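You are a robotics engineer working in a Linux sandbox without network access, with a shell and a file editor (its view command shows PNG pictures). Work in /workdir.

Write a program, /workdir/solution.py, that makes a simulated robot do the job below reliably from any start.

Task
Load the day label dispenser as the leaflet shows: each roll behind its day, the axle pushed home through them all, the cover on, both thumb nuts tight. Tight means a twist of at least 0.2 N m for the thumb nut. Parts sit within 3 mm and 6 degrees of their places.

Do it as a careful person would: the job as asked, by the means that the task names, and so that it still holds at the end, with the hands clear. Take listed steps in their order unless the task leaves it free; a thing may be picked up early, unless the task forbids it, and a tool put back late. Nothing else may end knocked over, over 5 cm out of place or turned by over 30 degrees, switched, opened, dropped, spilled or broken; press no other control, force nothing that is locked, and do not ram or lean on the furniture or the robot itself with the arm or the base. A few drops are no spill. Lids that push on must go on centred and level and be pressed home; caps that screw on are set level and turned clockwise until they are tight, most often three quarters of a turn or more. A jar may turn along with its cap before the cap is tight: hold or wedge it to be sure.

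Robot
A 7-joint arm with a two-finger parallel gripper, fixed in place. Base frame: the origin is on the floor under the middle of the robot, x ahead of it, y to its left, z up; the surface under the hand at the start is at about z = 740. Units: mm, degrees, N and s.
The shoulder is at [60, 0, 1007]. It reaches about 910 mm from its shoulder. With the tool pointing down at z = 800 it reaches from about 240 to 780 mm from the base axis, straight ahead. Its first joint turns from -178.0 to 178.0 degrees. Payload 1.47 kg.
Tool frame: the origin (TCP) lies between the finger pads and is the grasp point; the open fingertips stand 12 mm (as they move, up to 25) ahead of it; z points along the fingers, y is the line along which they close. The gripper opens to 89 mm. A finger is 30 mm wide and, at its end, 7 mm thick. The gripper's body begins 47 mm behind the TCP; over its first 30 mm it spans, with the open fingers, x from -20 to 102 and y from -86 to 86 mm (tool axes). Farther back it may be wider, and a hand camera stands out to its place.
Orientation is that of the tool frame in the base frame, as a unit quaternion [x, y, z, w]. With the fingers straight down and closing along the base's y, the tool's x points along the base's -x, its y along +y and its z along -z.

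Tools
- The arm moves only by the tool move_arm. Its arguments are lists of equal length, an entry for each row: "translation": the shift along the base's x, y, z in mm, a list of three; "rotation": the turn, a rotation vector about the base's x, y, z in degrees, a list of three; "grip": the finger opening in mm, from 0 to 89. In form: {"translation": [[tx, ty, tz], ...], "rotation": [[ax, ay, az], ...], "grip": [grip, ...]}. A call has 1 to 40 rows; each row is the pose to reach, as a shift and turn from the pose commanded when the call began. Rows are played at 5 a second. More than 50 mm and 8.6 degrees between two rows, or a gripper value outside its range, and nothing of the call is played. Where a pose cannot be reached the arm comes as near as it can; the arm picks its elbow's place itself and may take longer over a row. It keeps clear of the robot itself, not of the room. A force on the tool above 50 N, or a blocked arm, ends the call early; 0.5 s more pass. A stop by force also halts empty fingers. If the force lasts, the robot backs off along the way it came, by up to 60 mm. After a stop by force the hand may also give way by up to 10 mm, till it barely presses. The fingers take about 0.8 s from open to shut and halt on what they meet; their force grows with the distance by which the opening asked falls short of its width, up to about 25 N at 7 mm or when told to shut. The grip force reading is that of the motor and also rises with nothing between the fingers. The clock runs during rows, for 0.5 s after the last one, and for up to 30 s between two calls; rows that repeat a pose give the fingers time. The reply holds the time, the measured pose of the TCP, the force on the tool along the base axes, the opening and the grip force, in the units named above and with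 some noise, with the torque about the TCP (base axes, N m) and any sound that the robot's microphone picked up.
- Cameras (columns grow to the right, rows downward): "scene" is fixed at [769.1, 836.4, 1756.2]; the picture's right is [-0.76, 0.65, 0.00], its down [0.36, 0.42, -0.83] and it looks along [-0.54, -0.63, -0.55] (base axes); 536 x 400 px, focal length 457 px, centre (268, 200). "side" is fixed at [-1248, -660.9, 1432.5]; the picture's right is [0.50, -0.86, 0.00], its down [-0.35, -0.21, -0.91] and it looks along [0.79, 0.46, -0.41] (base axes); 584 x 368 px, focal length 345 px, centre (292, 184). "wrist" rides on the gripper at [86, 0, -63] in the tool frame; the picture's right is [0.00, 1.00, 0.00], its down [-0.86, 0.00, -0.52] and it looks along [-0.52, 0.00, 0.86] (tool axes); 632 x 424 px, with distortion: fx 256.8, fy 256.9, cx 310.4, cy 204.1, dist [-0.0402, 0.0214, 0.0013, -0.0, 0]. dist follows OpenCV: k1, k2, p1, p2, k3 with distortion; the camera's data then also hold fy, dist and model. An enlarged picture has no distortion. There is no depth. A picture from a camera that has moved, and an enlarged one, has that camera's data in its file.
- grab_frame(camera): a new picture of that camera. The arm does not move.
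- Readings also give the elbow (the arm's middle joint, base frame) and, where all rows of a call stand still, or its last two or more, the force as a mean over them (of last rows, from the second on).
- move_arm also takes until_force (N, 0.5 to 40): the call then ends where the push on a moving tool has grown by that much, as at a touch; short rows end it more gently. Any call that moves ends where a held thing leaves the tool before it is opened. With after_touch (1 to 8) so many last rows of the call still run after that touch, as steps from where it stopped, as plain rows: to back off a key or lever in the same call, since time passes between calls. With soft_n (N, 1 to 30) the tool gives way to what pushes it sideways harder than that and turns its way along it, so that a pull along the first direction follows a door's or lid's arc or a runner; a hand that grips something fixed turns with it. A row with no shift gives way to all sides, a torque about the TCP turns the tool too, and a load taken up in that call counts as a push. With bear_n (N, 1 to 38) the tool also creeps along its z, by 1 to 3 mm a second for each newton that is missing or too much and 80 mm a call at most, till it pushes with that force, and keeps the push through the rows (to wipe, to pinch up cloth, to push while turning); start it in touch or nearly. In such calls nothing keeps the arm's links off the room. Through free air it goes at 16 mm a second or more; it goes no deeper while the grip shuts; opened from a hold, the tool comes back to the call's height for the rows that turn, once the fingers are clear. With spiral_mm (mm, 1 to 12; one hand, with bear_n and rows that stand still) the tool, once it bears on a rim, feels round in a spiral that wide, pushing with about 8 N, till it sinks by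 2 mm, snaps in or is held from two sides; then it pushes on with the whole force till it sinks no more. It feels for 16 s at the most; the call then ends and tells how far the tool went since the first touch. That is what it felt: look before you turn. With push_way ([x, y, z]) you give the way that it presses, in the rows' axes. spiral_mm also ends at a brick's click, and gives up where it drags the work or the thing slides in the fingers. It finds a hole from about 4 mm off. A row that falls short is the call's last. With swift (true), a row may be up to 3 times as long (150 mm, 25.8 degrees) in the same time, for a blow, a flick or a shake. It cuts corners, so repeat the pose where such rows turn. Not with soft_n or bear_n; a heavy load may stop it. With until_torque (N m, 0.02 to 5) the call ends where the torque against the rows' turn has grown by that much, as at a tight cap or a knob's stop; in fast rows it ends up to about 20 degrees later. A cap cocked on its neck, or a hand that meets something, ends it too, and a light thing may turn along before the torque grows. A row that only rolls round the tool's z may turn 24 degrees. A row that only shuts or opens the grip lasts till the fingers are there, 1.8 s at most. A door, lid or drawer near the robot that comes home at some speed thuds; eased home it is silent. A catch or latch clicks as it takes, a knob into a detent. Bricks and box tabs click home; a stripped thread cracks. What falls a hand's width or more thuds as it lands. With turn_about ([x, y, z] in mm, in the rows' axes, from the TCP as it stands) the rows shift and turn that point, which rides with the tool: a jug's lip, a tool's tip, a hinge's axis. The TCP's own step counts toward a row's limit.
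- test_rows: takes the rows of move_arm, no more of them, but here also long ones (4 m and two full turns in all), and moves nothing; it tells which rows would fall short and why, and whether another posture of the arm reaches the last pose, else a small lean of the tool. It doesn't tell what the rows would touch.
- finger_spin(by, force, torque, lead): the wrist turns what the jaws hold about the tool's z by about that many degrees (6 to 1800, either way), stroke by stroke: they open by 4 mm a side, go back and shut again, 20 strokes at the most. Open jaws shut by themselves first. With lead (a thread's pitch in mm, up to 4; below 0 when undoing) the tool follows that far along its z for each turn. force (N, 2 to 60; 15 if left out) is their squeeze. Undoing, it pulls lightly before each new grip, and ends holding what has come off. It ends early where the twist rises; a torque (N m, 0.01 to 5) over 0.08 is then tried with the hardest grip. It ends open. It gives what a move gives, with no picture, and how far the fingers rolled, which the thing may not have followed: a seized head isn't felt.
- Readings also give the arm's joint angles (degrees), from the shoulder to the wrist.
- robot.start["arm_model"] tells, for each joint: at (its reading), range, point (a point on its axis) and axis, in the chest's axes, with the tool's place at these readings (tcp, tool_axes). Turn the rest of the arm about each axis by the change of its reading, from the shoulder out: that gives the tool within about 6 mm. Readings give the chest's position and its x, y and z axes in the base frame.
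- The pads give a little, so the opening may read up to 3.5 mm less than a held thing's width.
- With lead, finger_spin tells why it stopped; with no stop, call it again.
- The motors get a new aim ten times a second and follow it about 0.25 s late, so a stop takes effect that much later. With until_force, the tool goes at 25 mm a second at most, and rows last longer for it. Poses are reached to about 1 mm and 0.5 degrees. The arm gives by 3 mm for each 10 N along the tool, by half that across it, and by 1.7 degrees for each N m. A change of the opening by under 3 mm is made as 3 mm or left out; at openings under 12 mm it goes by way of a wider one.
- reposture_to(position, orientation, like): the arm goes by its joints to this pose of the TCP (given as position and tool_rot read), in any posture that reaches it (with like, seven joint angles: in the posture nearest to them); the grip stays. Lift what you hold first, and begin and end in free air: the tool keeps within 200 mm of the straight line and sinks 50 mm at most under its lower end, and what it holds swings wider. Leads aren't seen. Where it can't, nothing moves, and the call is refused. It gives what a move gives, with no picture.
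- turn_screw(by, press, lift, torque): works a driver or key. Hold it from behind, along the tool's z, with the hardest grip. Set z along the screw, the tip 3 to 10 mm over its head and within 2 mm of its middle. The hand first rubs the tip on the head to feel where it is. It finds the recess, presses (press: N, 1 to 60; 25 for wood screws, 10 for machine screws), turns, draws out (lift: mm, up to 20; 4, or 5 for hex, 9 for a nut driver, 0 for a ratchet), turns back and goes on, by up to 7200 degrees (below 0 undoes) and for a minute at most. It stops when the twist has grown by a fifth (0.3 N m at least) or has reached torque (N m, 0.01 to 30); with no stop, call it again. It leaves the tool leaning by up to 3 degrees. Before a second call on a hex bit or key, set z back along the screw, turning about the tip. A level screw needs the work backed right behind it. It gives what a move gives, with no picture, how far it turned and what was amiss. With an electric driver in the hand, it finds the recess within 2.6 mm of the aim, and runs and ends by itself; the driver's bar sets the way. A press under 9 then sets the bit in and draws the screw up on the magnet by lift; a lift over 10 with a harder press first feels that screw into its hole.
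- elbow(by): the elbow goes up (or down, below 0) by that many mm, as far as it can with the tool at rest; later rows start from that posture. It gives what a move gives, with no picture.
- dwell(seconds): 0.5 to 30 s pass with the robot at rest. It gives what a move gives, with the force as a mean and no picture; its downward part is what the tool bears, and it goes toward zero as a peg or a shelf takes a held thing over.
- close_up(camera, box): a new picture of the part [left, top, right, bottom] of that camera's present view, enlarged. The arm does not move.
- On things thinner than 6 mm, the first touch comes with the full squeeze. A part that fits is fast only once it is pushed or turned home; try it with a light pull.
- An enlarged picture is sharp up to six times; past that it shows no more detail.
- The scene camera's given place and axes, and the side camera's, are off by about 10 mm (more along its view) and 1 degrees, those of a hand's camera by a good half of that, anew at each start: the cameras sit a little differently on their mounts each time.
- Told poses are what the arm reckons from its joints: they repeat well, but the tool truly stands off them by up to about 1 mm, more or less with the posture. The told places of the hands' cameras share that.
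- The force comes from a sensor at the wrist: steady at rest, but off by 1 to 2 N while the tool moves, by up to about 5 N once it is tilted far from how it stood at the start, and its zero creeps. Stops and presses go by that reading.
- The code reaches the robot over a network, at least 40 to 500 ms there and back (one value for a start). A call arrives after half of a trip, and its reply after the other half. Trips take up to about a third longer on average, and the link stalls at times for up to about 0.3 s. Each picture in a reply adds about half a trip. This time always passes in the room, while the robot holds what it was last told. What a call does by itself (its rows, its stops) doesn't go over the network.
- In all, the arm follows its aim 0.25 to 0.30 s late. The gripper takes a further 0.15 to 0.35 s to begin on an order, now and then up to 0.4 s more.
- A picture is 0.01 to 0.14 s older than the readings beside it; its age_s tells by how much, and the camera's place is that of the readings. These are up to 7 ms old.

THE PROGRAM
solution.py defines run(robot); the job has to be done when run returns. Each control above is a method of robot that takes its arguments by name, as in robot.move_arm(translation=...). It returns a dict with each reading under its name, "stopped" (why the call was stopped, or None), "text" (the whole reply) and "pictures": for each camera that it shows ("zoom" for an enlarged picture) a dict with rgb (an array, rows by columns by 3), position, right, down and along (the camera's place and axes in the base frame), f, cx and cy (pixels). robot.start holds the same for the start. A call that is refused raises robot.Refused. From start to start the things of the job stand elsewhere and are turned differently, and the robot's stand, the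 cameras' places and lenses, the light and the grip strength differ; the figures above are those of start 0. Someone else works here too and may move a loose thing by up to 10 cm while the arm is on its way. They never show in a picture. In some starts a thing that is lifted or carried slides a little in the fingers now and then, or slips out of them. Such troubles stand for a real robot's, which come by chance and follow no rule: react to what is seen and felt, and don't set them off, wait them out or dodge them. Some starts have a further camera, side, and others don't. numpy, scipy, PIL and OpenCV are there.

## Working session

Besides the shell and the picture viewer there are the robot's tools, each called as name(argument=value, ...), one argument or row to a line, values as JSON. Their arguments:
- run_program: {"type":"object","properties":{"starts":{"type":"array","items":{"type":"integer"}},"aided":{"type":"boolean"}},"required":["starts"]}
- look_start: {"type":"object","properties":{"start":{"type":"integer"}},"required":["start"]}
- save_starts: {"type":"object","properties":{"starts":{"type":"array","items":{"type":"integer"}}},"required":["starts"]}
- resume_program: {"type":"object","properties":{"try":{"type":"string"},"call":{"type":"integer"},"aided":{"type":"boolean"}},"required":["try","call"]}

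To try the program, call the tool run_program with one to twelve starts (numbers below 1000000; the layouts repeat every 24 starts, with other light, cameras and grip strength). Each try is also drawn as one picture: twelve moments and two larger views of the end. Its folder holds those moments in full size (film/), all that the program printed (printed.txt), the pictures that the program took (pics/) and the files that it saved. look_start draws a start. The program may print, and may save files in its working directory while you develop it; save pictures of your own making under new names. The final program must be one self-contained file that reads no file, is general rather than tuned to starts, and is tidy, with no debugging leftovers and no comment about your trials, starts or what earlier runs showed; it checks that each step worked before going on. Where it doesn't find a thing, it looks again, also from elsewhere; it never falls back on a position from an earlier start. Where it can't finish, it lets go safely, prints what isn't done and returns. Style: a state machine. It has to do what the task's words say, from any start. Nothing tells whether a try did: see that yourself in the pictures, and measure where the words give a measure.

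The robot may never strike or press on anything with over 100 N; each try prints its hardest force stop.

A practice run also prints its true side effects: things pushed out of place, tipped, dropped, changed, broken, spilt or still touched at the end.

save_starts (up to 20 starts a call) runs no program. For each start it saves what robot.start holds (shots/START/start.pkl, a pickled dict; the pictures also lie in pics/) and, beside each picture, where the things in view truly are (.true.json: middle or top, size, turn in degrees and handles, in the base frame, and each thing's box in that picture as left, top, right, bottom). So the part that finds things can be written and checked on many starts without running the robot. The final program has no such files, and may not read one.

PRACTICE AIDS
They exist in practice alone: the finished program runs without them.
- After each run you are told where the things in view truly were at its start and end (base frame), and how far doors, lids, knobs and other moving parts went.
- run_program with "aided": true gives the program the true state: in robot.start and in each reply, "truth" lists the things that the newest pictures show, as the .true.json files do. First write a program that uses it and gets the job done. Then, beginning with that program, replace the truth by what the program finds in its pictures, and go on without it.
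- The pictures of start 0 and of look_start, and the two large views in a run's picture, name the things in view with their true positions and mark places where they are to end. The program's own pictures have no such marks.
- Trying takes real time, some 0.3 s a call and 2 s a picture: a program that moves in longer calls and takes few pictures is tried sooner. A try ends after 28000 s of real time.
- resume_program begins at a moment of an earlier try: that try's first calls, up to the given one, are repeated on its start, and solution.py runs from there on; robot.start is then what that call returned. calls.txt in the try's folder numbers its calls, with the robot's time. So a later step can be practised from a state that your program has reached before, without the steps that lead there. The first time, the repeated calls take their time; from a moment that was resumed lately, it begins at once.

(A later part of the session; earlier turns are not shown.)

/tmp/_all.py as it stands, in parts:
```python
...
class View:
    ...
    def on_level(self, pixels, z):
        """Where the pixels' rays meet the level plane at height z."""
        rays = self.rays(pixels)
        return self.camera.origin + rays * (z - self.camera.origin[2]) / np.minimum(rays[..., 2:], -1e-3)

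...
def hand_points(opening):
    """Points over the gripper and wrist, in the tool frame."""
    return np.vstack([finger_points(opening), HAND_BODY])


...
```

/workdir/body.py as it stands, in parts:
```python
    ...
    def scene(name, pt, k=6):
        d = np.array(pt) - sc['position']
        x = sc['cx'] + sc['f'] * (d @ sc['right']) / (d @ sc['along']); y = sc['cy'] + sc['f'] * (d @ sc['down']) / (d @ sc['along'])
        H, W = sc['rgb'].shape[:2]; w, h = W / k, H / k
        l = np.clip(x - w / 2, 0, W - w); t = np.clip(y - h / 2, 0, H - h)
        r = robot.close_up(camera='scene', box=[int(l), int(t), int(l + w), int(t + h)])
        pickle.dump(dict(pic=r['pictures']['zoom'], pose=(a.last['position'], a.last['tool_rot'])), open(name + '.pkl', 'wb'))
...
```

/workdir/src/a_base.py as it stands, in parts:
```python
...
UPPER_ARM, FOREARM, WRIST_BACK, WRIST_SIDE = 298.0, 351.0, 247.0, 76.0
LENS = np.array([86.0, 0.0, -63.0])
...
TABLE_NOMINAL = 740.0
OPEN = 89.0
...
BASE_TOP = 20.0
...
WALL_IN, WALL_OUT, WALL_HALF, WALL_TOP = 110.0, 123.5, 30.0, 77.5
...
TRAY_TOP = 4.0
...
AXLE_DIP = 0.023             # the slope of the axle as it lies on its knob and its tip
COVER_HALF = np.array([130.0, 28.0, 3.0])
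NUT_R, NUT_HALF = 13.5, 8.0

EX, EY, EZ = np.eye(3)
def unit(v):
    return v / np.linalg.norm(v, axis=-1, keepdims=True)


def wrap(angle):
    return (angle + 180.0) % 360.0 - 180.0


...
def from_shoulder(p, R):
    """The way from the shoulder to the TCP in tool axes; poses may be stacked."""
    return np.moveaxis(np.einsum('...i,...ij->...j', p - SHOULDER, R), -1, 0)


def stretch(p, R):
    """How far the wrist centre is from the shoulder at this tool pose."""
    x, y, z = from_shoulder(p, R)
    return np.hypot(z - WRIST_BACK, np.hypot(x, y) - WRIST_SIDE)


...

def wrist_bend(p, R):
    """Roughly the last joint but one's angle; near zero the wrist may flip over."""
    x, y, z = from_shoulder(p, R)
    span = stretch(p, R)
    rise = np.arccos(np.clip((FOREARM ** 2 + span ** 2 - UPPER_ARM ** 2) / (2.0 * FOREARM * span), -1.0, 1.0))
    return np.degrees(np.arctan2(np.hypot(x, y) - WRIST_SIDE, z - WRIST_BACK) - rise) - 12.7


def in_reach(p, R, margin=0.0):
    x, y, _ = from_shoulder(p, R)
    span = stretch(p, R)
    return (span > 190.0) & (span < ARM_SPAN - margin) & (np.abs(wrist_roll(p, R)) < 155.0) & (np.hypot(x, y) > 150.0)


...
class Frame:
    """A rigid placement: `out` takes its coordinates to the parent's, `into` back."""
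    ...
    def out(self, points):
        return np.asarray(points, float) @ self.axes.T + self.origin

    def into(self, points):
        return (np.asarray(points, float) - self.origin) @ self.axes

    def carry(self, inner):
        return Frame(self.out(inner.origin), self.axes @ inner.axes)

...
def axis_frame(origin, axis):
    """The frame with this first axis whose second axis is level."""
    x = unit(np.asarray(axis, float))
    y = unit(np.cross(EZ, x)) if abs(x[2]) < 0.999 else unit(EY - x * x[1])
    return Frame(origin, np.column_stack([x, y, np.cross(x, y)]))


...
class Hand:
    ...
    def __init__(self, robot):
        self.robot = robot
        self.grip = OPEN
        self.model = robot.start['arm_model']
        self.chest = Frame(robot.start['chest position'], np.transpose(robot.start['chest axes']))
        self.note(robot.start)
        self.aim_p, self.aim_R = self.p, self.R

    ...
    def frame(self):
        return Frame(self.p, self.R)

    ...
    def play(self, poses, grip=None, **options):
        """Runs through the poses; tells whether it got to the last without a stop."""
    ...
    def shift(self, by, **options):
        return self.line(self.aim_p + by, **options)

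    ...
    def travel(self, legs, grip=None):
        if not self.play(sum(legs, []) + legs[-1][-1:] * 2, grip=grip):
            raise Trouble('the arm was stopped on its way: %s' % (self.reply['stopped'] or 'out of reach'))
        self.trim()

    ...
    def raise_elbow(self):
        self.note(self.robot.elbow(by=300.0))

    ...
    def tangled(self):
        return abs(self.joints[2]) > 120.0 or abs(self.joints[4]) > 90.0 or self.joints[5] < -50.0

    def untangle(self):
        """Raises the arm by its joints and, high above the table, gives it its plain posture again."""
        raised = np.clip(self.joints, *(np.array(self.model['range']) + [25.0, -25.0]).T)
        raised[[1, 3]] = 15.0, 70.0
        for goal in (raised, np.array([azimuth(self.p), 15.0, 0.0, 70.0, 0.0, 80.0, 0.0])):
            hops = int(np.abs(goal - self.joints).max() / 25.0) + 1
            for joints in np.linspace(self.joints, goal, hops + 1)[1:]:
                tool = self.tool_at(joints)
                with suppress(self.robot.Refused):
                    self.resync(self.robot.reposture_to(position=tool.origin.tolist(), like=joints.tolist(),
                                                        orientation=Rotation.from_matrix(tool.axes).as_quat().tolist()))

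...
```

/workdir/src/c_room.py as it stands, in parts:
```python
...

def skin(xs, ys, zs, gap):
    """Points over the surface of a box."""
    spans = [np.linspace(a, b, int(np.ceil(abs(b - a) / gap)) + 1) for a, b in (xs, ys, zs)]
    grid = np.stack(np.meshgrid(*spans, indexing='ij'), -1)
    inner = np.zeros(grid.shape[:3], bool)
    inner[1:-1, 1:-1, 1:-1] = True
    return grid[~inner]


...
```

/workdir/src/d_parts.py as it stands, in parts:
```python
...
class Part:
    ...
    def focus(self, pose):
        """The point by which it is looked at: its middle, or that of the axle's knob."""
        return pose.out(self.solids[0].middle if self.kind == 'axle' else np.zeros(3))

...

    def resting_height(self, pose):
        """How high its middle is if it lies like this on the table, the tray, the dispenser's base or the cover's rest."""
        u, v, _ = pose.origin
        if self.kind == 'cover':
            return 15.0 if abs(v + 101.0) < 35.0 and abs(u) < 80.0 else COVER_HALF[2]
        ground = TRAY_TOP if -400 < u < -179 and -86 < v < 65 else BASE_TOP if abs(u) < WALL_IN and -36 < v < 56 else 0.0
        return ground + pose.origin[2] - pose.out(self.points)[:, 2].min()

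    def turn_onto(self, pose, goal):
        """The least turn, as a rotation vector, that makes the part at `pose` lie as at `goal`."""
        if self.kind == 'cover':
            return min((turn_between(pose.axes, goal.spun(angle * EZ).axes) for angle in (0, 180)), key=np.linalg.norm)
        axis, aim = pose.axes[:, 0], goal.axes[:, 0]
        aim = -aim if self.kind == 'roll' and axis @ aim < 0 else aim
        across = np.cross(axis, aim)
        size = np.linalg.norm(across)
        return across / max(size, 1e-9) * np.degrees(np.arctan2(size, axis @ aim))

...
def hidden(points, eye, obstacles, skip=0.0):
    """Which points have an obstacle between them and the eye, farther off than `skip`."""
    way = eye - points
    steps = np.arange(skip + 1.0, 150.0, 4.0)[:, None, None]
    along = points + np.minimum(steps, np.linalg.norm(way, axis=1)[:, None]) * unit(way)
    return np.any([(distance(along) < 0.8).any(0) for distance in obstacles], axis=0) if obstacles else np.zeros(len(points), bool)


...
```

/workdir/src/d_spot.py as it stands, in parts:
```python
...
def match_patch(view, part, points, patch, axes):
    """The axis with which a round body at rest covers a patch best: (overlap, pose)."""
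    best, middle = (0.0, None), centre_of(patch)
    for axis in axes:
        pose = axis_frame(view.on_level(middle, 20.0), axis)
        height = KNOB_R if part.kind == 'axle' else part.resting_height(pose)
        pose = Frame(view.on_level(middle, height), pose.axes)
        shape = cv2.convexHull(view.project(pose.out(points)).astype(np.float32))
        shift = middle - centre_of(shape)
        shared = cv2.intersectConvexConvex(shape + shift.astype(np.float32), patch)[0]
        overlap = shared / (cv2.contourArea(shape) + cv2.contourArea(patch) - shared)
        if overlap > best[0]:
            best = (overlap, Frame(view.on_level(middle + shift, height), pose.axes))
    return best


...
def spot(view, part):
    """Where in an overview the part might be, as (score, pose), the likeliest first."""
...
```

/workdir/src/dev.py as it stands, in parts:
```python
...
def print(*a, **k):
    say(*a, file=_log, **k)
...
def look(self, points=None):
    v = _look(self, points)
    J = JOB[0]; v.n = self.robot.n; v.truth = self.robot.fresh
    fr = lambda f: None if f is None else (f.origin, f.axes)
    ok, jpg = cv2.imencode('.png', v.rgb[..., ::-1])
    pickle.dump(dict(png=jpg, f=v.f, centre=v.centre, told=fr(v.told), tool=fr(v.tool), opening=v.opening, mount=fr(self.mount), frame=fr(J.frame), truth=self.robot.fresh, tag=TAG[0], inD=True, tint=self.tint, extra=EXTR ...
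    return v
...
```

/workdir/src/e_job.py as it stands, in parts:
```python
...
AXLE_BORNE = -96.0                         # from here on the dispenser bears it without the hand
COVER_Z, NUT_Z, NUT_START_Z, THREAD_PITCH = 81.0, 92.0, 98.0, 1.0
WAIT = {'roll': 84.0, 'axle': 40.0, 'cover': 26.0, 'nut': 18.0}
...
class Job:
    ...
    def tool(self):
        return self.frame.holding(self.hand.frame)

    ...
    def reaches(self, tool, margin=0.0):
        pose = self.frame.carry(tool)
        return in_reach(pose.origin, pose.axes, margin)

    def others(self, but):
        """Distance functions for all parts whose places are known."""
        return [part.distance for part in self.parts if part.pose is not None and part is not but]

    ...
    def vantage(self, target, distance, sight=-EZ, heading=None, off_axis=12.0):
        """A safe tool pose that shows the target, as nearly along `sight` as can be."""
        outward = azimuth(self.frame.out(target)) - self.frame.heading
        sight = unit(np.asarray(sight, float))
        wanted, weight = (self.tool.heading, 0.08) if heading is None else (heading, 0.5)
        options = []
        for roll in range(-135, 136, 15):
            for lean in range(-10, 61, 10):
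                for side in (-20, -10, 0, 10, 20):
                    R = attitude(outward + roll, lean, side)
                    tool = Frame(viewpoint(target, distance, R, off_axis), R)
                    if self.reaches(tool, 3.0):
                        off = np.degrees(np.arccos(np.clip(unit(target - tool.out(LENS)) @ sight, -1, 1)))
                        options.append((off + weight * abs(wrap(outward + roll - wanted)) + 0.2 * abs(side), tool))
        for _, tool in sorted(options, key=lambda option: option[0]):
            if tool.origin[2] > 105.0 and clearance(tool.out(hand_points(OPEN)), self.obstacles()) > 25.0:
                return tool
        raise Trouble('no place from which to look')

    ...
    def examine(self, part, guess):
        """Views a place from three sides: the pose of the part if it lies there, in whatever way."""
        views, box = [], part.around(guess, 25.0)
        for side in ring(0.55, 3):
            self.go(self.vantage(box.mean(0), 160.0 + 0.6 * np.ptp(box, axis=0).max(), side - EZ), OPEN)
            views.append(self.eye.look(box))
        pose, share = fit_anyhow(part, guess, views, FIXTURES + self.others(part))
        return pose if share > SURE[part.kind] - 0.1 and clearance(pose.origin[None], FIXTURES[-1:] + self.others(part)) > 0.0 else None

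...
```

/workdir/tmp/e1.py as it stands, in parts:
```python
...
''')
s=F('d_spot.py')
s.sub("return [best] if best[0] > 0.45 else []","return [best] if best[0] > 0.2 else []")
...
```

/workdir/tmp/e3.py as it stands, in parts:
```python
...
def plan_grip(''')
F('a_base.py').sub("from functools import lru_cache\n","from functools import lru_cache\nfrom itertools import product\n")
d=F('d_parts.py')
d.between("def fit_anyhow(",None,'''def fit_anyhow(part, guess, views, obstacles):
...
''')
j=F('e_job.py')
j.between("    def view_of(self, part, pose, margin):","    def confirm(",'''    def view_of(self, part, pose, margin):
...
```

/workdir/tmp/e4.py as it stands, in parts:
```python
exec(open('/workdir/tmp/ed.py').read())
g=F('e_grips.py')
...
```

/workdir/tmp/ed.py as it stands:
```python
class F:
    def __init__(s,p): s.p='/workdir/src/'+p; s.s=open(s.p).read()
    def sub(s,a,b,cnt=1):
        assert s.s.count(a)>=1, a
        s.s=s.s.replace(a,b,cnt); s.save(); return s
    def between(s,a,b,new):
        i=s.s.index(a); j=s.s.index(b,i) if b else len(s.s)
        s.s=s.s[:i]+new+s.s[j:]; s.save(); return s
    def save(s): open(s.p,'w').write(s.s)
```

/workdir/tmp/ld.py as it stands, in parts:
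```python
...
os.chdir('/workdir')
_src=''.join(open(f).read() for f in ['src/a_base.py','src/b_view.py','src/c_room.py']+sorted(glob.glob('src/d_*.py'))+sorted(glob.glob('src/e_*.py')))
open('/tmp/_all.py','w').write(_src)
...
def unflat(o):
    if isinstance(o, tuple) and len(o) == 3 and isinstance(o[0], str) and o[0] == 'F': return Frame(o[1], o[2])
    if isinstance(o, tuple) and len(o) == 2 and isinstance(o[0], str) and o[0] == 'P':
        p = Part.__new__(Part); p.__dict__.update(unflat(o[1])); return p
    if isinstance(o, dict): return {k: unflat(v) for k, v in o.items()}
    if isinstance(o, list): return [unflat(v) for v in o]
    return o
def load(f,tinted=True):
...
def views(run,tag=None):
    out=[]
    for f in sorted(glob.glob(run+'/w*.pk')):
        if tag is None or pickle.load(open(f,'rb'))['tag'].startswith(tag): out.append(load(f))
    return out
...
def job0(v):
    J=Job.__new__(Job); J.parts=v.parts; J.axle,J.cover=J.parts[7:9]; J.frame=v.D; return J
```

resume_program(
  try="042_start5",
  call=225,
  aided=true,
)

```text
start 5: the program ran to its end; ended at 513 s after 10 calls; force stops 0; side effects: dl axle is still touched; picture: runs/046_start5/film.png
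truly, at the start (base frame, mm): blue label roll middle [161.0, -646.0, 770.0], turned -45.0 degrees; yellow label roll middle [281.0, -647.0, 770.0], turned -45.0 degrees; red label roll middle [121.0, -685.0, 770.0], turned -45.0 degrees; brown label roll middle [240.0, -567.0, 770.0], turned -45.0 degrees; green label roll middle [202.0, -726.0, 770.0], turned -45.0 degrees; orange label roll middle [200.0, -606.0, 770.0], turned -45.0 degrees; black label roll middle [242.0, -687.0, 770.0], turned -45.0 degrees; axle rod middle [300.0, -226.0, 748.0], turned -71.0 degrees; clear cover middle [551.0, -414.0, 752.0], turned -128.0 degrees; thumb nut middle [149.0, -499.0, 748.0], turned -159.0 degrees; thumb nut middle [78.0, -441.0, 748.0], turned -156.0 degrees; day label leaflet middle [583.0, -687.0, 873.0], turned -134.0 degrees; bearing ring middle [629.0, -148.0, 745.0], turned -135.0 degrees; spacer sleeve middle [700.0, -219.0, 752.0], turned -135.0 degrees
truly, at the end (base frame, mm): blue label roll middle [475.0, -379.0, 786.0], turned -45.0 degrees; yellow label roll middle [452.0, -401.0, 786.0], turned -45.0 degrees; red label roll middle [431.0, -423.0, 786.0], turned -45.0 degrees; brown label roll middle [409.0, -445.0, 786.0], turned -45.0 degrees; green label roll middle [387.0, -467.0, 786.0], turned -45.0 degrees; orange label roll middle [365.0, -488.0, 786.0], turned -45.0 degrees; black label roll middle [343.0, -510.0, 786.0], turned -45.0 degrees; axle rod middle [191.0, -538.0, 1139.0], turned -77.0 degrees; clear cover middle [551.0, -414.0, 752.0], turned -128.0 degrees; thumb nut middle [149.0, -499.0, 748.0], turned -159.0 degrees; thumb nut middle [78.0, -441.0, 748.0], turned -156.0 degrees
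```

resume_program(
  try="042_start7",
  call=358,
  aided=true,
)

```text
start 7: the program ran to its end; ended at 735 s after 11 calls; force stops 0; side effects: none; picture: runs/047_start7/film.png
truly, at the start (base frame, mm): blue label roll middle [570.0, -243.0, 770.0], turned 0.0 degrees; yellow label roll middle [656.0, -159.0, 770.0], turned 0.0 degrees; red label roll middle [570.0, -299.0, 770.0], turned 0.0 degrees; brown label roll middle [570.0, -131.0, 770.0], turned 0.0 degrees; green label roll middle [656.0, -271.0, 770.0], turned 0.0 degrees; orange label roll middle [570.0, -187.0, 770.0], turned 0.0 degrees; black label roll middle [656.0, -215.0, 770.0], turned 0.0 degrees; axle rod middle [429.0, 25.0, 748.0], turned 128.0 degrees; clear cover middle [707.0, 75.0, 755.0], turned -90.0 degrees; thumb nut middle [388.0, -124.0, 748.0], turned -84.0 degrees; thumb nut middle [499.0, -236.0, 748.0], turned -75.0 degrees
truly, at the end (base frame, mm): blue label roll middle [603.0, 168.0, 786.0], turned 0.0 degrees; yellow label roll middle [603.0, 137.0, 786.0], turned 0.0 degrees; red label roll middle [603.0, 105.0, 786.0], turned 0.0 degrees; brown label roll middle [603.0, 75.0, 786.0], turned 0.0 degrees; green label roll middle [603.0, 44.0, 786.0], turned 0.0 degrees; orange label roll middle [603.0, 13.0, 786.0], turned 0.0 degrees; black label roll middle [603.0, -18.0, 786.0], turned 0.0 degrees; axle rod middle [619.0, -142.0, 753.0], turned -108.0 degrees; clear cover middle [723.0, 74.0, 755.0], turned -78.0 degrees; thumb nut middle [388.0, -124.0, 748.0], turned -84.0 degrees; thumb nut middle [499.0, -236.0, 748.0], turned -75.0 degrees; day label leaflet middle [881.0, -53.0, 873.0], turned -85.0 degrees
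```

```bash
cd /workdir && for r in 046_start5 047_start7; do grep -v SWIVEL runs/$r/log.txt | cut -c1-200; cat runs/$r/printed.txt; done
```

```text
[-49.2  74.8 -88.   64.4 -93.1 -87.4 175.8]
   [1 t=501.2] reposture_to  p=[ 189.4 -601.7 1063.2] F=[ 0.6 -0.3 -0.1] M=[0.13 0.13 0.01] w=10.1 gf=25.8 j=[-49, 53, -86, 65, -94, -80, 167]   
   [2 t=502.6] reposture_to  p=[ 135.4 -585.3 1242.3] F=[ 0.3 -0.4  0.2] M=[0.23 0.13 0.05] w=10.1 gf=25.7 j=[-49, 33, -86, 68, -94, -74, 158]   
   [3 t=503.9] reposture_to  p=[  41.6 -523.4 1395.5] F=[ 0.  -0.3  0. ] M=[0.24 0.13 0.08] w=10.1 gf=26.0 j=[-50, 14, -86, 69, -94, -69, 150]   
   [4 t=505.2] reposture_to  p=[  52.5 -588.7 1462.6] F=[ 0.4  0.  -0.2] M=[0.27 0.09 0.03] w=10.1 gf=25.7 j=[-54, 13, -72, 69, -82, -47, 128]   
   [5 t=506.5] reposture_to  p=[  37.5 -634.  1506.6] F=[0.3 0.3 0.2] M=[0.35 0.03 0.02] w=10.1 gf=25.8 j=[-56, 15, -64, 68, -68, -27, 110]   
   [6 t=508.0] reposture_to  p=[  10.4 -669.2 1503.3] F=[ 0.3 -0.2  0.5] M=[ 0.35 -0.02  0.03] w=10.1 gf=26.0 j=[-60, 14, -50, 69, -53, -5, 85]   
   [7 t=509.3] reposture_to  p=[  -4.2 -694.6 1445.6] F=[ 0.6 -0.2  0.6] M=[ 0.39 -0.07  0.  ] w=10.1 gf=26.2 j=[-65, 14, -36, 69, -40, 16, 64]   
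   [8 t=510.6] reposture_to  p=[  22.4 -699.4 1348. ] F=[ 0.  -0.3  0.2] M=[ 0.3  -0.05  0.03] w=10.1 gf=25.9 j=[-66, 15, -27, 70, -26, 37, 42]   
   [9 t=512.0] reposture_to  p=[  96.6 -665.4 1242. ] F=[ 0.3 -0.3 -0.3] M=[0.17 0.02 0.  ] w=10.1 gf=25.8 j=[-70, 15, -14, 69, -12, 58, 21]   
   [10 t=513.4] reposture_to  p=[ 201.1 -580.9 1165.3] F=[0.1 0.1 0.2] M=[0.06 0.03 0.02] w=10.1 gf=26.2 j=[-76, 14, 0, 70, 0, 80, 0]   
[-76.7  14.9   0.4  70.1   0.   80.    0.1]
[-147.5  -83.7   57.5   97.9  -91.7  -93.5  175.3]
   [1 t=718.8] reposture_to  p=[ 555.2 -173.8 1163.1] F=[-0.4  0.4  0.3] M=[-0.02 -0.02 -0.04] w=88.8 gf=0.0 j=[-143, -53, 61, 90, -98, -81, 169]   
   [2 t=720.2] reposture_to  p=[ 498.8 -229.7 1316.2] F=[-0.4  0.7  0.9] M=[ 0.01  0.1  -0.09] w=88.8 gf=0.1 j=[-144, -31, 58, 83, -95, -78, 163]   
   [3 t=721.9] reposture_to  p=[ 378.9 -318.3 1432.5] F=[-0.2  0.8  0.7] M=[ 0.04  0.1  -0.14] w=88.8 gf=0.1 j=[-140, -7, 53, 76, -94, -74, 156]   
   [4 t=723.5] reposture_to  p=[ 211.4 -430.4 1476.7] F=[-0.2  0.3  0.7] M=[ 0.07  0.13 -0.04] w=88.8 gf=0.1 j=[-143, 14, 51, 69, -90, -71, 150]   
   [5 t=724.9] reposture_to  p=[ 275.1 -491.9 1526.2] F=[-0.4  0.4  1. ] M=[ 0.14  0.16 -0.04] w=88.8 gf=0.2 j=[-123, 14, 41, 68, -76, -50, 129]   
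   [6 t=726.3] reposture_to  p=[ 335.1 -543.9 1538.9] F=[-0.5  0.2  0.7] M=[0.1  0.11 0.03] w=88.8 gf=0.1 j=[-106, 14, 36, 69, -65, -28, 108]   
   [7 t=727.8] reposture_to  p=[ 406.4 -574.1 1507.3] F=[-0.5  0.7 -0.4] M=[0.01 0.02 0.02] w=88.8 gf=0.1 j=[-88, 14, 28, 69, -50, -6, 85]   
   [8 t=729.3] reposture_to  p=[ 487.9 -563.4 1432.8] F=[-0.7  0.5 -0.1] M=[-0.01  0.    0.06] w=88.8 gf=0.1 j=[-68, 14, 18, 70, -36, 14, 63]   
   [9 t=730.7] reposture_to  p=[ 570.5 -491.3 1335.8] F=[-0.5  0.9  0.4] M=[ 0.   -0.01  0.01] w=88.8 gf=0.0 j=[-52, 14, 13, 69, -25, 36, 43]   
   [10 t=732.9] reposture_to  p=[ 625.8 -358.2 1237.7] F=[-0.2  0.8  0. ] M=[-0.08 -0.01 -0.04] w=88.8 gf=0.0 j=[-34, 14, 6, 70, -12, 58, 21]   
   [11 t=734.4] reposture_to  p=[ 630. -180. 1165.] F=[-0.5  0.4 -0.3] M=[-0.04 -0.04  0.  ] w=88.8 gf=0.0 j=[-17, 14, 0, 70, 0, 79, 0]   
[-17.7  14.8   0.1  70.2   0.1  79.9  -0.4]
```

```bash
cd /workdir && python3 - <<'E'
import cv2,glob,numpy as np
fs=[sorted(glob.glob('shots/%d/pics/*scene.png'%s))[0] for s in (0,1,6,7,13,22)]
ims=[cv2.resize(cv2.imread(f),(450,336)) for f in fs]
cv2.imwrite('tmp/a.png',np.vstack([np.hstack(ims[:3]),np.hstack(ims[3:])]))
E
```

```text
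(no output)
```

View /workdir/tmp/a.png

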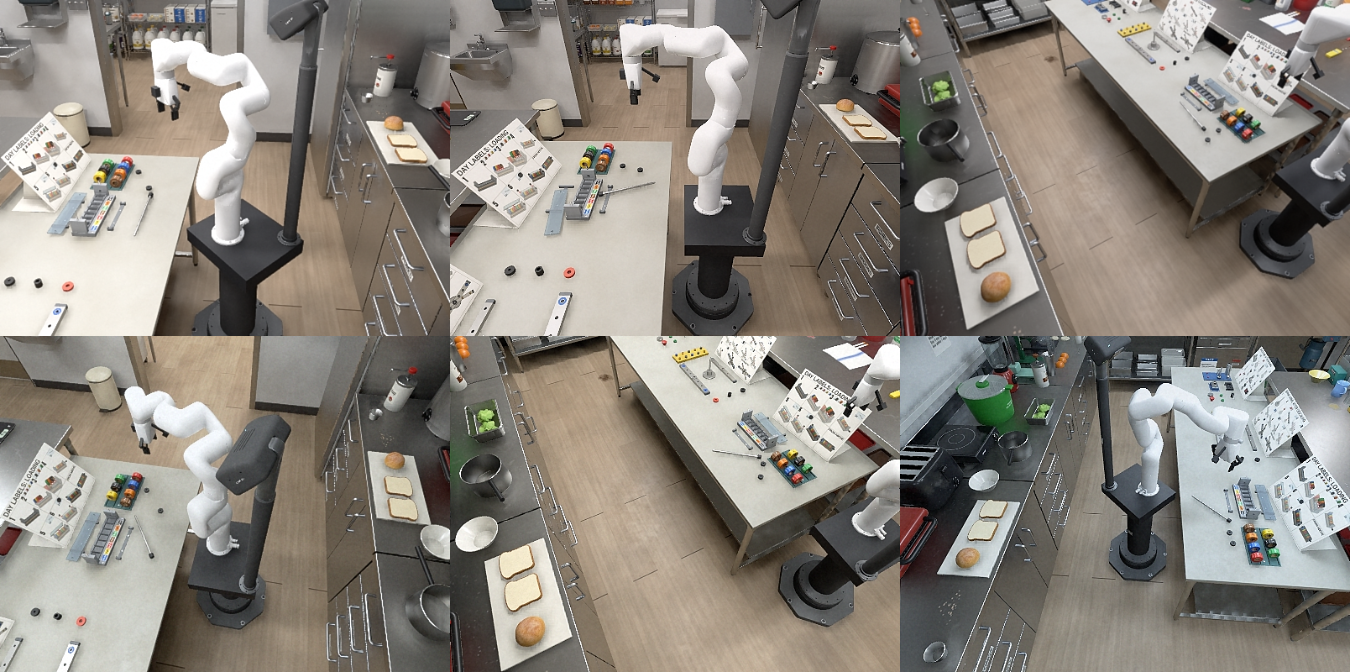

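```bash
cd /workdir && python3 - <<'E'
exec(open('/workdir/tmp/ed.py').read())
A=F('a_base.py')
A.sub("        self.grip = OPEN\n        self.model","        self.grip, self.stuck = OPEN, False\n        self.model")
A.sub('''        if not self.play(sum(legs, []) + legs[-1][-1:] * 2, grip=grip):
''','''        if not self.play(sum(legs, []) + legs[-1][-1:] * 2, grip=grip):
            self.stuck = not self.reply['stopped']
''')
A.sub("        return abs(self.joints[2]) > 120.0","        return self.stuck or abs(self.joints[2]) > 120.0")
A.sub('''        raised = np.clip(self.joints,''','''        self.stuck = False
        self.shift(max(TABLE_NOMINAL + 200.0 - self.p[2], 0.0) * EZ)
        raised = np.clip(self.joints,''')
J=F('e_job.py')
J.sub('''        pose = self.frame.carry(tool)
        points = hand_points(max(''','''        if self.hand.tangled and self.held is None:
            self.hand.untangle()
        pose = self.frame.carry(tool)
        points = hand_points(max(''')
J.sub('''                    if self.reaches(tool, 3.0):
                        off = np.degrees(np.arccos(np.clip(unit(target - tool.out(LENS)) @ sight, -1, 1)))
                        options.append((off + weight * abs(wrap(outward + roll - wanted)) + 0.2 * abs(side), tool))
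''','''                    if self.reaches(tool, 3.0):
                        pose = self.frame.carry(tool)
                        off = np.degrees(np.arccos(np.clip(unit(target - tool.out(LENS)) @ sight, -1, 1)))
                        options.append((off + weight * abs(wrap(outward + roll - wanted)) + 0.2 * abs(side)
                                        + strain(pose.origin, pose.axes), tool))
''')
A.between('def wrist_bend(','def in_reach(','''def strain(p, R):
    """A cost for poses that fold the elbow tightly or straighten the wrist, where it may flip over."""
    x, y, z = from_shoulder(p, R)
    span = stretch(p, R)
    rise = np.arccos(np.clip((FOREARM ** 2 + span ** 2 - UPPER_ARM ** 2) / (2.0 * FOREARM * span), -1.0, 1.0))
    bend = np.degrees(np.arctan2(np.hypot(x, y) - WRIST_SIDE, z - WRIST_BACK) - rise)
    return 0.05 * np.maximum(300.0 - span, 0.0) + np.maximum(42.0 - bend, 0.0)


''')
J.sub("            views.append(self.eye.look(box))\n","            views.append(self.eye.look(box))\n        self.hand.raise_elbow()\n")
E
cat tmp/t21.py | head -30; grep -h "EXAMINE.*nut\|TROUBLE.*nut\|DROP.*nut\|PLACED.*nut" runs/042_start{3,10,16,20}/log.txt | cut -c1-150
```

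```text
exec(open('/workdir/tmp/ld.py').read())
def job_at(f):
    d=pickle.load(open(f,'rb')); J=Job.__new__(Job); J.__dict__.update(unflat(d['job'])); J.axle,J.cover=J.parts[7:9]; J.part=J.parts[d['ip']]; return J,d
def desc(J,r):
    t,l,w,s=r
    return 'w%.0f take h%.0f tilt %s leave h%.0f tilt %s stand %s'%(w,split(t.axes)[0],split(t.axes)[1][:2].round(0),split(l.axes)[0],split(l.axes)[1][:2].round(0),None if s is None else (s.origin,s.axes[:,0].round(1)))
if __name__=='__main__':
  for a in sys.argv[1:]:
    r,n=a.split(':'); r=r.replace('_','_start')
    for f in sorted(glob.glob('runs/%s/c%s.ck'%(r,'%04d'%int(n) if n else '*'))):
        J,d=job_at(f)
        if d['state']!='take': continue
        t0=time.process_time()
        try: s=desc(J,J.plan(J.part))
        except Trouble as e: s=str(e)
        print(f[5:-3],J.part,J.part.pose.origin.round(0),s,'%.1fs'%(time.process_time()-t0))
DROP MON nut row 9 of 11 [117.   0. 140.] w 0.0
TROUBLE fit_nut MON nut dropped
  EXAMINE [610, 612, 614] MON nut q 0.99 [-246.1  120.     7.5] h -40 tilt 2 err [ 0.8 -0.6 -0.2] true yaw -177.1 tilt 0 1.8s
TROUBLE take MON nut the fingers did not close on the MON nut
  EXAMINE [642, 644, 646] MON nut q 0.99 [-164.7  158.4    7.2] h 83 tilt 2 err [ 0.8 -0.9 -0.5] true yaw -177.1 tilt 0 1.7s
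DROP MON nut row 7 of 12 [  6.  34. 140.] w 0.0
TROUBLE fit_nut MON nut dropped
  EXAMINE [677, 679, 681] MON nut q 0.98 [-25.9 102.8  12.1] h -158 tilt 178 err [ 0.4 -0.2  1.3] true yaw 139.9 tilt 180 1.8s
TROUBLE survey SUN nut the arm was stopped on its way: out of reach
TROUBLE survey SUN nut the arm was stopped on its way: out of reach
TROUBLE survey SUN nut the arm was stopped on its way: out of reach
TROUBLE survey SUN nut the arm was stopped on its way: out of reach
TROUBLE survey SUN nut the arm was stopped on its way: out of reach
DROP MON nut row 9 of 13 [ 41.   3. 140.] w 0.0
TROUBLE fit_nut MON nut dropped
  EXAMINE [489, 491, 493] MON nut q 1.00 [-290.6  103.6    7.7] h 92 tilt 3 err [ 0.7 -0.1  0.1] true yaw -154.1 tilt 0 1.6s
DROP MON nut row 7 of 14 [-79.   7. 165.] w 0.0
TROUBLE fit_nut MON nut dropped
  EXAMINE [550, 552, 554] MON nut q 0.00 [-89.1   4.8   0. ] h -90 tilt 79 err [ 12.4 -17.6 -91.6] true yaw -140.1 tilt 0 1.6s
  EXAMINE [556, 558, 560] MON nut q 0.00 [60.2  7.9  0. ] h -175 tilt 79 err [ 42.7   0.7 -91.6] true yaw -164.1 tilt 0 1.7s
  EXAMINE [562, 564, 566] MON nut q 0.80 [18.3  4.1 90.9] h 88 tilt 42 err [ 0.8 -3.  -0.8] true yaw -164.1 tilt 0 1.4s
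TROUBLE take MON nut the MON nut is no longer where it was
  EXAMINE [612, 614, 616] MON nut q 0.00 [-90.2   5.6   2. ] h -94 tilt 69 err [ 11.2 -16.8 -89.6] true yaw -140.1 tilt 0 1.7s
  EXAMINE [618, 620, 622] MON nut q 0.00 [60.   9.7  7. ] h -162 tilt 83 err [ 42.5   2.6 -84.6] true yaw -164.1 tilt 0 1.8s
  EXAMINE [624, 626, 628] MON nut q 1.00 [18.3  6.8 91.9] h -117 tilt 4 err [ 0.8 -0.4  0.3] true yaw -164.1 tilt 0 1.4s
  EXAMINE [698, 700, 703] SUN nut q 0.00 [-90.2   4.3   1. ] h -94 tilt 69 err [ 11.2 -18.1 -90.6] true yaw -140.1 tilt 0 1.6s
  EXAMINE [706, 708, 710] SUN nut q 0.87 [118.2  -1.  100.2] h 141 tilt 131 err [ 1.7 -0.9  2.6] true yaw -125.1 tilt 0 1.5s
  EXAMINE [712, 714, 717] SUN nut q 0.52 [-102.7   20.3   97.8] h 118 tilt 47 err [-1.2 -2.   6.2] true yaw -140.1 tilt 0 1.5s
  EXAMINE [719, 721, 723] SUN nut q 0.25 [ 84.4 101.5   7.4] h -180 tilt 89 err [-32.1 101.5 -90.3] true yaw -125.1 tilt 0 1.8s
  EXAMINE [725, 727, 729] SUN nut q 0.25 [ 87.4 -20.6  63.5] h -150 tilt 66 err [-29.2 -20.6 -34.2] true yaw -125.1 tilt 0 1.6s
TROUBLE search SUN nut the SUN nut was not found
  EXAMINE [770, 772, 774] SUN nut q 0.00 [-81.8   1.4 -18.5] h -177 tilt 106 err [  19.6  -21.  -110.1] true yaw -140.1 tilt 0 1.6s
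  EXAMINE [777, 779, 781] SUN nut q 0.29 [-132.6   -2.6   44.5] h 91 tilt 103 err [-31.2 -25.  -47.1] true yaw -140.1 tilt 0 1.4s
  EXAMINE [784, 786, 788] SUN nut q 0.74 [114.7   1.6  96.8] h -38 tilt 51 err [-1.8  1.7 -0.8] true yaw -125.1 tilt 0 1.3s
  EXAMINE [790, 792, 794] SUN nut q 0.00 [-112.1    6.3    8. ] h 180 tilt 90 err [-10.7 -16.  -83.6] true yaw -140.1 tilt 0 1.7s
  EXAMINE [796, 798, 800] SUN nut q 0.29 [ 87.3 -20.5  61.2] h -159 tilt 65 err [-29.3 -20.4 -36.5] true yaw -125.1 tilt 0 1.6s
TROUBLE search SUN nut the SUN nut was not found
  EXAMINE [848, 850, 853] SUN nut q 0.00 [-90.1  -0.6 -12. ] h 6 tilt 56 err [  11.3  -23.  -103.6] true yaw -140.1 tilt 0 1.4s
  EXAMINE [856, 859, 861] SUN nut q 0.21 [-98.6  32.   59.6] h -174 tilt 77 err [  2.8   9.6 -32. ] true yaw -140.1 tilt 0 1.5s
  EXAMINE [863, 865, 867] SUN nut q 0.47 [-132.7   -1.4   44.2] h 99 tilt 77 err [-31.3 -23.8 -47.4] true yaw -140.1 tilt 0 1.6s
  EXAMINE [869, 871, 874] SUN nut q 0.00 [-132.7    4.8   -3.1] h 180 tilt 90 err [-31.2 -17.6 -94.7] true yaw -140.1 tilt 0 1.7s
  EXAMINE [876, 878, 880] SUN nut q 0.22 [204.4 387.    4.5] h -90 tilt 61 err [ 87.9 387.  -93.1] true yaw -125.1 tilt 0 1.9s
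TROUBLE search SUN nut the SUN nut was not found
  EXAMINE [920, 922, 924] SUN nut q 0.00 [-90.8   9.4  -8. ] h 6 tilt 56 err [ 10.7 -13.  -99.6] true yaw -140.1 tilt 0 1.6s
  EXAMINE [927, 929, 932] SUN nut q 0.66 [116.1   2.9 100.3] h -80 tilt 118 err [-0.4  2.9  2.7] true yaw -125.1 tilt 0 1.3s
  EXAMINE [935, 937, 939] SUN nut q 0.65 [-97.7  22.7  92. ] h -159 tilt 62 err [3.7 0.3 0.3] true yaw -140.1 tilt 0 1.5s
TROUBLE take SUN nut the SUN nut is no longer where it was
  EXAMINE [990, 992, 994] SUN nut q 0.95 [-100.7   21.9   91.2] h 86 tilt 3 err [ 0.8 -0.5 -0.4] true yaw -140.1 tilt 0 1.3s
DROP SUN nut row 1 of 4 [-109.   11.  156.] w 0.0
TROUBLE fit_nut SUN nut dropped
  EXAMINE [1047, 1049, 1051] SUN nut q 0.96 [116.8  -0.6  97.2] h 32 tilt 2 err [ 0.3 -0.6 -0.4] true yaw -125.1 tilt 0 1.3s
  EXAMINE [1053, 1055, 1057] SUN nut q 0.00 [-91.7  14.2  -5. ] h -87 tilt 63 err [  6.7  -7.2 -96.6] true yaw -147.1 tilt 0 1.6s
  EXAMINE [1060, 1062, 1064] SUN nut q 0.29 [-132.4   -2.6   44.4] h 91 tilt 103 err [-33.9 -24.  -47.2] true yaw -147.1 tilt 0 1.2s
  EXAMINE [1066, 1068, 1070] SUN nut q 0.12 [134.4   0.3  72. ] h 3 tilt 75 err [ 17.9   0.4 -25.6] true yaw -125.1 tilt 0 1.5s
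  EXAMINE [1073, 1075, 1077] SUN nut q 0.96 [-97.6  20.4  91.4] h 64 tilt 1 err [ 0.9 -1.  -0.3] true yaw -147.1 tilt 0 1.5s
DROP SUN nut row 1 of 4 [-107.   10.  156.] w 0.0
TROUBLE fit_nut SUN nut dropped
  EXAMINE [1131, 1133, 1135] SUN nut q 0.97 [116.7  -0.9  97.1] h 43 tilt 5 err [ 0.2 -0.9 -0.5] true yaw -125.1 tilt 0 1.4s
  EXAMINE [1138, 1141, 1143] SUN nut q 0.00 [-91.5   8.5  -3.5] h 93 tilt 117 err [  3.9   6.2 -95.1] true yaw -143.1 tilt 0 1.4s
  EXAMINE [1146, 1148, 1150] SUN nut q 0.34 [-82.  -39.2  56. ] h 93 tilt 9 err [ 13.5 -41.5 -35.6] true yaw -143.1 tilt 0 1.5s
  EXAMINE [1152, 1154, 1157] SUN nut q 0.99 [-94.7   1.8  91.3] h 121 tilt 0 err [ 0.8 -0.5 -0.3] true yaw -143.1 tilt 0 1.5s
DROP MON nut row 10 of 13 [ 81.  -0. 140.] w 0.0
TROUBLE fit_nut MON nut dropped
  EXAMINE [476, 478, 480] MON nut q 0.99 [-298.   116.7    6.1] h 16 tilt 1 err [ 0.7 -1.1 -1.2] true yaw -146.9 tilt 0 1.4s
DROP MON nut row 16 of 18 [117.  -0. 165.] w 0.0
TROUBLE fit_nut MON nut dropped
  EXAMINE [553, 555, 557] MON nut q 0.00 [ 90.7  27.7 -10. ] h 123 tilt 59 err [  43.5   24.6 -101.3] true yaw 171.1 tilt 0 1.7s
  EXAMINE [559, 561, 563] MON nut q 0.74 [46.7  5.1 90.4] h -46 tilt 45 err [-0.5  2.  -0.9] true yaw 171.1 tilt 0 1.5s
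TROUBLE fit_nut MON nut the MON nut did not go down into its place
TROUBLE fit_nut MON nut the MON nut did not go down into its place
TROUBLE take MON nut the MON nut is no longer where it was
  EXAMINE [735, 737, 739] MON nut q 0.85 [51.3  1.4 92.1] h -22 tilt 2 err [ 0.6 -1.   0.8] true yaw 173.1 tilt 0 1.6s
  EXAMINE [808, 810, 812] SUN nut q 0.00 [-89.4   5.9   6. ] h -94 tilt 69 err [-205.2    4.8  -91.3] true yaw 169.1 tilt 0 1.6s
  EXAMINE [814, 817, 819] SUN nut q 0.61 [115.8   1.   97.8] h -47 tilt 36 err [ 0.  -0.1  0.6] true yaw 169.1 tilt 0 1.5s
  EXAMINE [821, 823, 825] SUN nut q 0.51 [ -31.1 -221.1   65.2] h 78 tilt 72 err [-146.9 -222.2  -32.1] true yaw 169.1 tilt 0 1.3s
  EXAMINE [827, 829, 831] SUN nut q 0.09 [127.5   0.3  80.9] h -67 tilt 19 err [ 11.7  -0.7 -16.3] true yaw 169.1 tilt 0 1.5s
  EXAMINE [833, 835, 837] SUN nut q 0.17 [-493.5  362.5   69.1] h -101 tilt 82 err [-609.3  361.4  -28.2] true yaw 169.1 tilt 0 1.6s
TROUBLE search SUN nut the SUN nut was not found
  EXAMINE [880, 882, 884] SUN nut q 0.00 [-90.7   6.3   5. ] h -82 tilt 73 err [-206.5    5.2  -92.3] true yaw 169.1 tilt 0 1.5s
  EXAMINE [886, 888, 890] SUN nut q 0.98 [117.4   0.7  97.6] h 69 tilt 1 err [ 1.6 -0.4  0.3] true yaw 169.1 tilt 0 1.7s
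  EXAMINE [892, 894, 896] SUN nut q 0.00 [-98.7  47.7   3. ] h 93 tilt 84 err [-214.4   46.6  -94.3] true yaw 169.1 tilt 0 1.8s
  EXAMINE [898, 900, 902] SUN nut q 0.43 [ -74.2 -204.3   43.7] h -104 tilt 101 err [-189.9 -205.4  -53.6] true yaw 169.1 tilt 0 1.5s
  EXAMINE [904, 906, 908] SUN nut q 0.12 [-366.4  418.8  -14. ] h -85 tilt 90 err [-482.2  417.8 -111.3] true yaw 169.1 tilt 0 1.4s
TROUBLE search SUN nut the SUN nut was not found
  EXAMINE [951, 954, 956] SUN nut q 0.00 [-90.9   5.1   6. ] h -90 tilt 79 err [-206.7    4.   -91.3] true yaw 169.1 tilt 0 1.6s
  EXAMINE [959, 961, 963] SUN nut q 0.17 [142.    6.7  68.4] h -9 tilt 36 err [ 26.2   5.6 -28.9] true yaw 169.1 tilt 0 1.6s
  EXAMINE [965, 967, 969] SUN nut q 0.00 [127.5  -0.7  81.4] h -68 tilt 19 err [ 11.7  -1.8 -15.9] true yaw 169.1 tilt 0 1.5s
  EXAMINE [972, 974, 976] SUN nut q 0.26 [-83.   48.6  59. ] h -102 tilt 50 err [-198.7   47.5  -38.3] true yaw 169.1 tilt 0 1.3s
  EXAMINE [978, 980, 982] SUN nut q 0.59 [-182.7 -192.7   78.8] h -97 tilt 85 err [-298.5 -193.8  -18.4] true yaw 169.1 tilt 0 1.2s
TROUBLE search SUN nut the SUN nut was not found
  EXAMINE [1026, 1028, 1030] SUN nut q 0.00 [-75.4  22.6 -29. ] h 180 tilt 90 err [-191.2   21.5 -126.3] true yaw 169.1 tilt 0 1.9s
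  EXAMINE [1032, 1034, 1036] SUN nut q 0.74 [117.6   2.9  95.8] h -95 tilt 38 err [ 1.8  1.8 -1.5] true yaw 169.1 tilt 0 1.2s
  EXAMINE [1039, 1042, 1044] SUN nut q 0.39 [ -86.4 -200.9   70.1] h 157 tilt 79 err [-202.1 -202.   -27.2] true yaw 169.1 tilt 0 1.5s
  EXAMINE [1046, 1048, 1050] SUN nut q 0.16 [157.6   6.4  56.7] h -177 tilt 50 err [ 41.8   5.3 -40.5] true yaw 169.1 tilt 0 1.3s
  EXAMINE [1053, 1055, 1057] SUN nut q 0.02 [139.3  -0.5  71. ] h -47 tilt 57 err [ 23.5  -1.6 -26.3] true yaw 169.1 tilt 0 1.4s
TROUBLE search SUN nut the SUN nut was not found
  EXAMINE [1098, 1100, 1103] SUN nut q 0.00 [-83.1  10.5  -4.6] h 168 tilt 94 err [-198.9    9.4 -101.9] true yaw 169.1 tilt 0 1.5s
  EXAMINE [1106, 1108, 1110] SUN nut q 0.14 [90.9 28.6 50.9] h -19 tilt 46 err [-24.9  27.5 -46.4] true yaw 169.1 tilt 0 1.6s
  EXAMINE [1112, 1114, 1116] SUN nut q 0.09 [ 77.6 100.6   1.7] h 121 tilt 77 err [-38.2  99.5 -95.6] true yaw 169.1 tilt 0 1.5s
  EXAMINE [1119, 1121, 1123] SUN nut q 0.13 [ 84.1 -25.   55.2] h 53 tilt 74 err [-31.6 -26.1 -42.1] true yaw 169.1 tilt 0 1.4s
  EXAMINE [1126, 1128, 1130] SUN nut q 0.11 [201.1 -36.4   6.7] h -19 tilt 17 err [ 85.3 -37.5 -90.6] true yaw 169.1 tilt 0 1.6s
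TROUBLE search SUN nut the SUN nut was not found
```

```bash
cd /workdir && python3 - <<'E'
exec(open('/workdir/tmp/ed.py').read())
A=F('a_base.py')
A.sub("COVER_HALF = np.array([130.0, 28.0, 3.0])\n","COVER_HALF, COVER_Z = np.array([130.0, 28.0, 3.0]), 81.0\n")
A.sub("NUT_R, NUT_HALF = 13.5, 8.0\n","NUT_R, NUT_HALF, NUT_Z = 13.5, 8.0, 92.0\n")
J=F('e_job.py')
J.sub("COVER_Z, NUT_Z, NUT_START_Z, THREAD_PITCH = 81.0, 92.0, 98.0, 1.0","NUT_START_Z, THREAD_PITCH = 98.0, 1.0")
P=F('d_parts.py')
P.between("    def resting_height(self, pose):","    def turn_onto",'''    def resting_height(self, pose):
        """How high its middle is if it lies like this on whatever is under it."""
        return ground_under(pose.origin) + pose.origin[2] - pose.out(self.points)[:, 2].min()

''')
R=F('c_room.py')
R.sub('''def skin(xs''','''def ground_under(point):
    """The height of the fitted cover, the dispenser's base, the tray or the table under a point."""
    u, v, z = point
    if z > COVER_Z and abs(u) < COVER_HALF[0] and abs(v) < COVER_HALF[1]:
        return COVER_Z + COVER_HALF[2]
    if abs(u) < WALL_IN and -36 < v < 56:
        return BASE_TOP
    return TRAY_TOP if -400 < u < -179 and -86 < v < 65 else 0.0


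def skin(xs''')
S=F('d_spot.py')
S.sub('''    for axis in axes:
        pose = axis_frame(view.on_level(middle, 20.0), axis)
''','''    on_cover = part.kind == 'nut' and ground_under(view.on_level(middle, NUT_Z)) > COVER_Z
    for axis in axes:
        pose = axis_frame(view.on_level(middle, NUT_Z if on_cover else 20.0), axis)
''')
E
grep -n "resting_height" src/[a-f]_*.py
cat > tmp/t26.py <<'E'
exec(open('/workdir/tmp/ld.py').read())
kind=sys.argv[1]
for r in sys.argv[2:]:
  for f in sorted(glob.glob('runs/%s/w*.pk'%r.replace('_','_start'))):
    d=pickle.load(open(f,'rb'))
    if d['tag']!='survey' or d['extra'] is not None or d['f']>300: continue
    T=[t for t in d['truth'] or [] if ('thumb' if kind=='nut' else kind) in t['name']]
    D=Frame(*d['frame']); parts=unflat(d['parts'])
    T=[D.into(t['centre']) for t in T]
    if kind=='nut': T=[t for t in T if t[2]>60 and abs(abs(t[0])-117)>8]
    else: T=[t for t in T if t[2]>10.5 and t[2]<40]
    ps=[p for p in parts if p.kind==kind and p.pose is None]
    if not T or not ps: continue
    v=load(f,False); v.free; part=ps[0]
    J=job0(v); oth=J.others(part)
    sp=[(s,p) for s,p in spot(v,part) if not hidden(part.focus(p)[None],v.camera.origin,oth)[0]]
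    out=[]
    for t in T:
        e=[(np.linalg.norm(p.origin-t),i,s) for i,(s,p) in enumerate(sp)]
        out.append('%s cam %s -> %s'%(t.round(0),v.camera.origin[:2].round(0),'d %.0f rank %d s %.2f'%min(e) if e and min(e)[0]<40 else '--'))
    print(f[5:-3],len(sp),*out)
E
python3 tmp/t26.py nut 042_10 042_16 | awk 'NR<=45'
```

```text
src/d_parts.py:92:    def resting_height(self, pose):
src/d_spot.py:42:        height = KNOB_R if part.kind == 'axle' else part.resting_height(pose)
042_start10/w0478 6 [18.  7. 92.] cam [117.  -5.] -> d 1 rank 0 s 0.95
042_start10/w0481 2 [18.  7. 92.] cam [-279.   34.] -> d 1 rank 0 s 0.97
042_start10/w0483 0 [18.  7. 92.] cam [-50. 165.] -> --
042_start10/w0485 7 [18.  7. 92.] cam [ 31. -76.] -> d 6 rank 3 s 0.60
042_start10/w0509 4 [18.  7. 92.] cam [ -2. -10.] -> d 1 rank 0 s 0.90 [-101.   22.   92.] cam [ -2. -10.] -> d 2 rank 1 s 0.89
042_start10/w0514 4 [18.  7. 92.] cam [-281.   34.] -> d 1 rank 0 s 0.97 [-101.   22.   92.] cam [-281.   34.] -> d 2 rank 2 s 0.82
042_start10/w0516 2 [18.  7. 92.] cam [-50. 165.] -> d 5 rank 1 s 0.64 [-101.   22.   92.] cam [-50. 165.] -> --
042_start10/w0519 8 [18.  7. 92.] cam [ 30. -75.] -> d 6 rank 5 s 0.57 [-101.   22.   92.] cam [ 30. -75.] -> d 1 rank 0 s 0.95
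042_start10/w0528 1 [18.  7. 92.] cam [-300.  224.] -> -- [-101.   22.   92.] cam [-300.  224.] -> --
042_start10/w0530 2 [18.  7. 92.] cam [170. 164.] -> d 2 rank 0 s 0.97 [-101.   22.   92.] cam [170. 164.] -> --
042_start10/w0539 0 [18.  7. 92.] cam [-430.  -36.] -> -- [-101.   22.   92.] cam [-430.  -36.] -> --
042_start10/w0541 5 [18.  7. 92.] cam [190. -66.] -> d 5 rank 3 s 0.71 [-101.   22.   92.] cam [190. -66.] -> d 2 rank 0 s 0.94
042_start10/w0548 0 [18.  7. 92.] cam [-79. 314.] -> -- [-101.   22.   92.] cam [-79. 314.] -> --
042_start10/w0575 4 [18.  7. 92.] cam [17. -1.] -> d 1 rank 1 s 0.90 [-101.   22.   92.] cam [17. -1.] -> d 1 rank 0 s 0.95
042_start10/w0580 5 [18.  7. 92.] cam [-280.   34.] -> d 1 rank 0 s 0.97 [-101.   22.   92.] cam [-280.   34.] -> d 1 rank 2 s 0.82
042_start10/w0582 2 [18.  7. 92.] cam [-51. 164.] -> d 5 rank 1 s 0.63 [-101.   22.   92.] cam [-51. 164.] -> --
042_start10/w0585 4 [18.  7. 92.] cam [ 30. -76.] -> d 6 rank 3 s 0.57 [-101.   22.   92.] cam [ 30. -76.] -> d 2 rank 0 s 0.96
042_start10/w0590 0 [18.  7. 92.] cam [-301.  225.] -> -- [-101.   22.   92.] cam [-301.  225.] -> --
042_start10/w0592 2 [18.  7. 92.] cam [170. 164.] -> d 1 rank 0 s 0.96 [-101.   22.   92.] cam [170. 164.] -> --
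042_start10/w0601 0 [18.  7. 92.] cam [-430.  -36.] -> -- [-101.   22.   92.] cam [-430.  -36.] -> --
042_start10/w0603 4 [18.  7. 92.] cam [189. -65.] -> d 5 rank 3 s 0.69 [-101.   22.   92.] cam [189. -65.] -> d 2 rank 0 s 0.94
042_start10/w0610 0 [18.  7. 92.] cam [-80. 314.] -> -- [-101.   22.   92.] cam [-80. 314.] -> --
042_start10/w0663 2 [-101.   22.   92.] cam [-290.   98.] -> --
042_start10/w0665 2 [-101.   22.   92.] cam [-279.   34.] -> d 2 rank 0 s 0.84
042_start10/w0667 0 [-101.   22.   92.] cam [-48. 164.] -> --
042_start10/w0671 6 [-101.   22.   92.] cam [ 30. -76.] -> d 2 rank 0 s 0.95
042_start10/w0678 0 [-101.   22.   92.] cam [-300.  224.] -> --
042_start10/w0681 0 [-101.   22.   92.] cam [171. 165.] -> --
042_start10/w0686 0 [-101.   22.   92.] cam [-430.  -35.] -> --
042_start10/w0688 5 [-101.   22.   92.] cam [189. -65.] -> d 2 rank 0 s 0.95
042_start10/w0696 0 [-101.   22.   92.] cam [-80. 314.] -> --
042_start10/w0736 0 [-101.   22.   92.] cam [-284.  101.] -> --
042_start10/w0738 0 [-101.   22.   92.] cam [-275.   37.] -> --
042_start10/w0740 1 [-101.   22.   92.] cam [-45. 167.] -> --
042_start10/w0743 7 [-101.   22.   92.] cam [ 36. -73.] -> d 2 rank 0 s 0.96
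042_start10/w0751 0 [-101.   22.   92.] cam [-295.  227.] -> --
042_start10/w0753 3 [-101.   22.   92.] cam [175. 167.] -> --
042_start10/w0757 0 [-101.   22.   92.] cam [-430.  -36.] -> --
042_start10/w0760 5 [-101.   22.   92.] cam [189. -64.] -> d 2 rank 0 s 0.94
042_start10/w0768 0 [-101.   22.   92.] cam [-81. 315.] -> --
042_start10/w0807 0 [-101.   22.   92.] cam [-285.  102.] -> --
042_start10/w0809 0 [-101.   22.   92.] cam [-287.  -23.] -> --
042_start10/w0812 1 [-101.   22.   92.] cam [-57. 106.] -> --
042_start10/w0815 5 [-101.   22.   92.] cam [  23. -133.] -> d 1 rank 0 s 0.96
042_start10/w0823 0 [-101.   22.   92.] cam [-306.  167.] -> --
```

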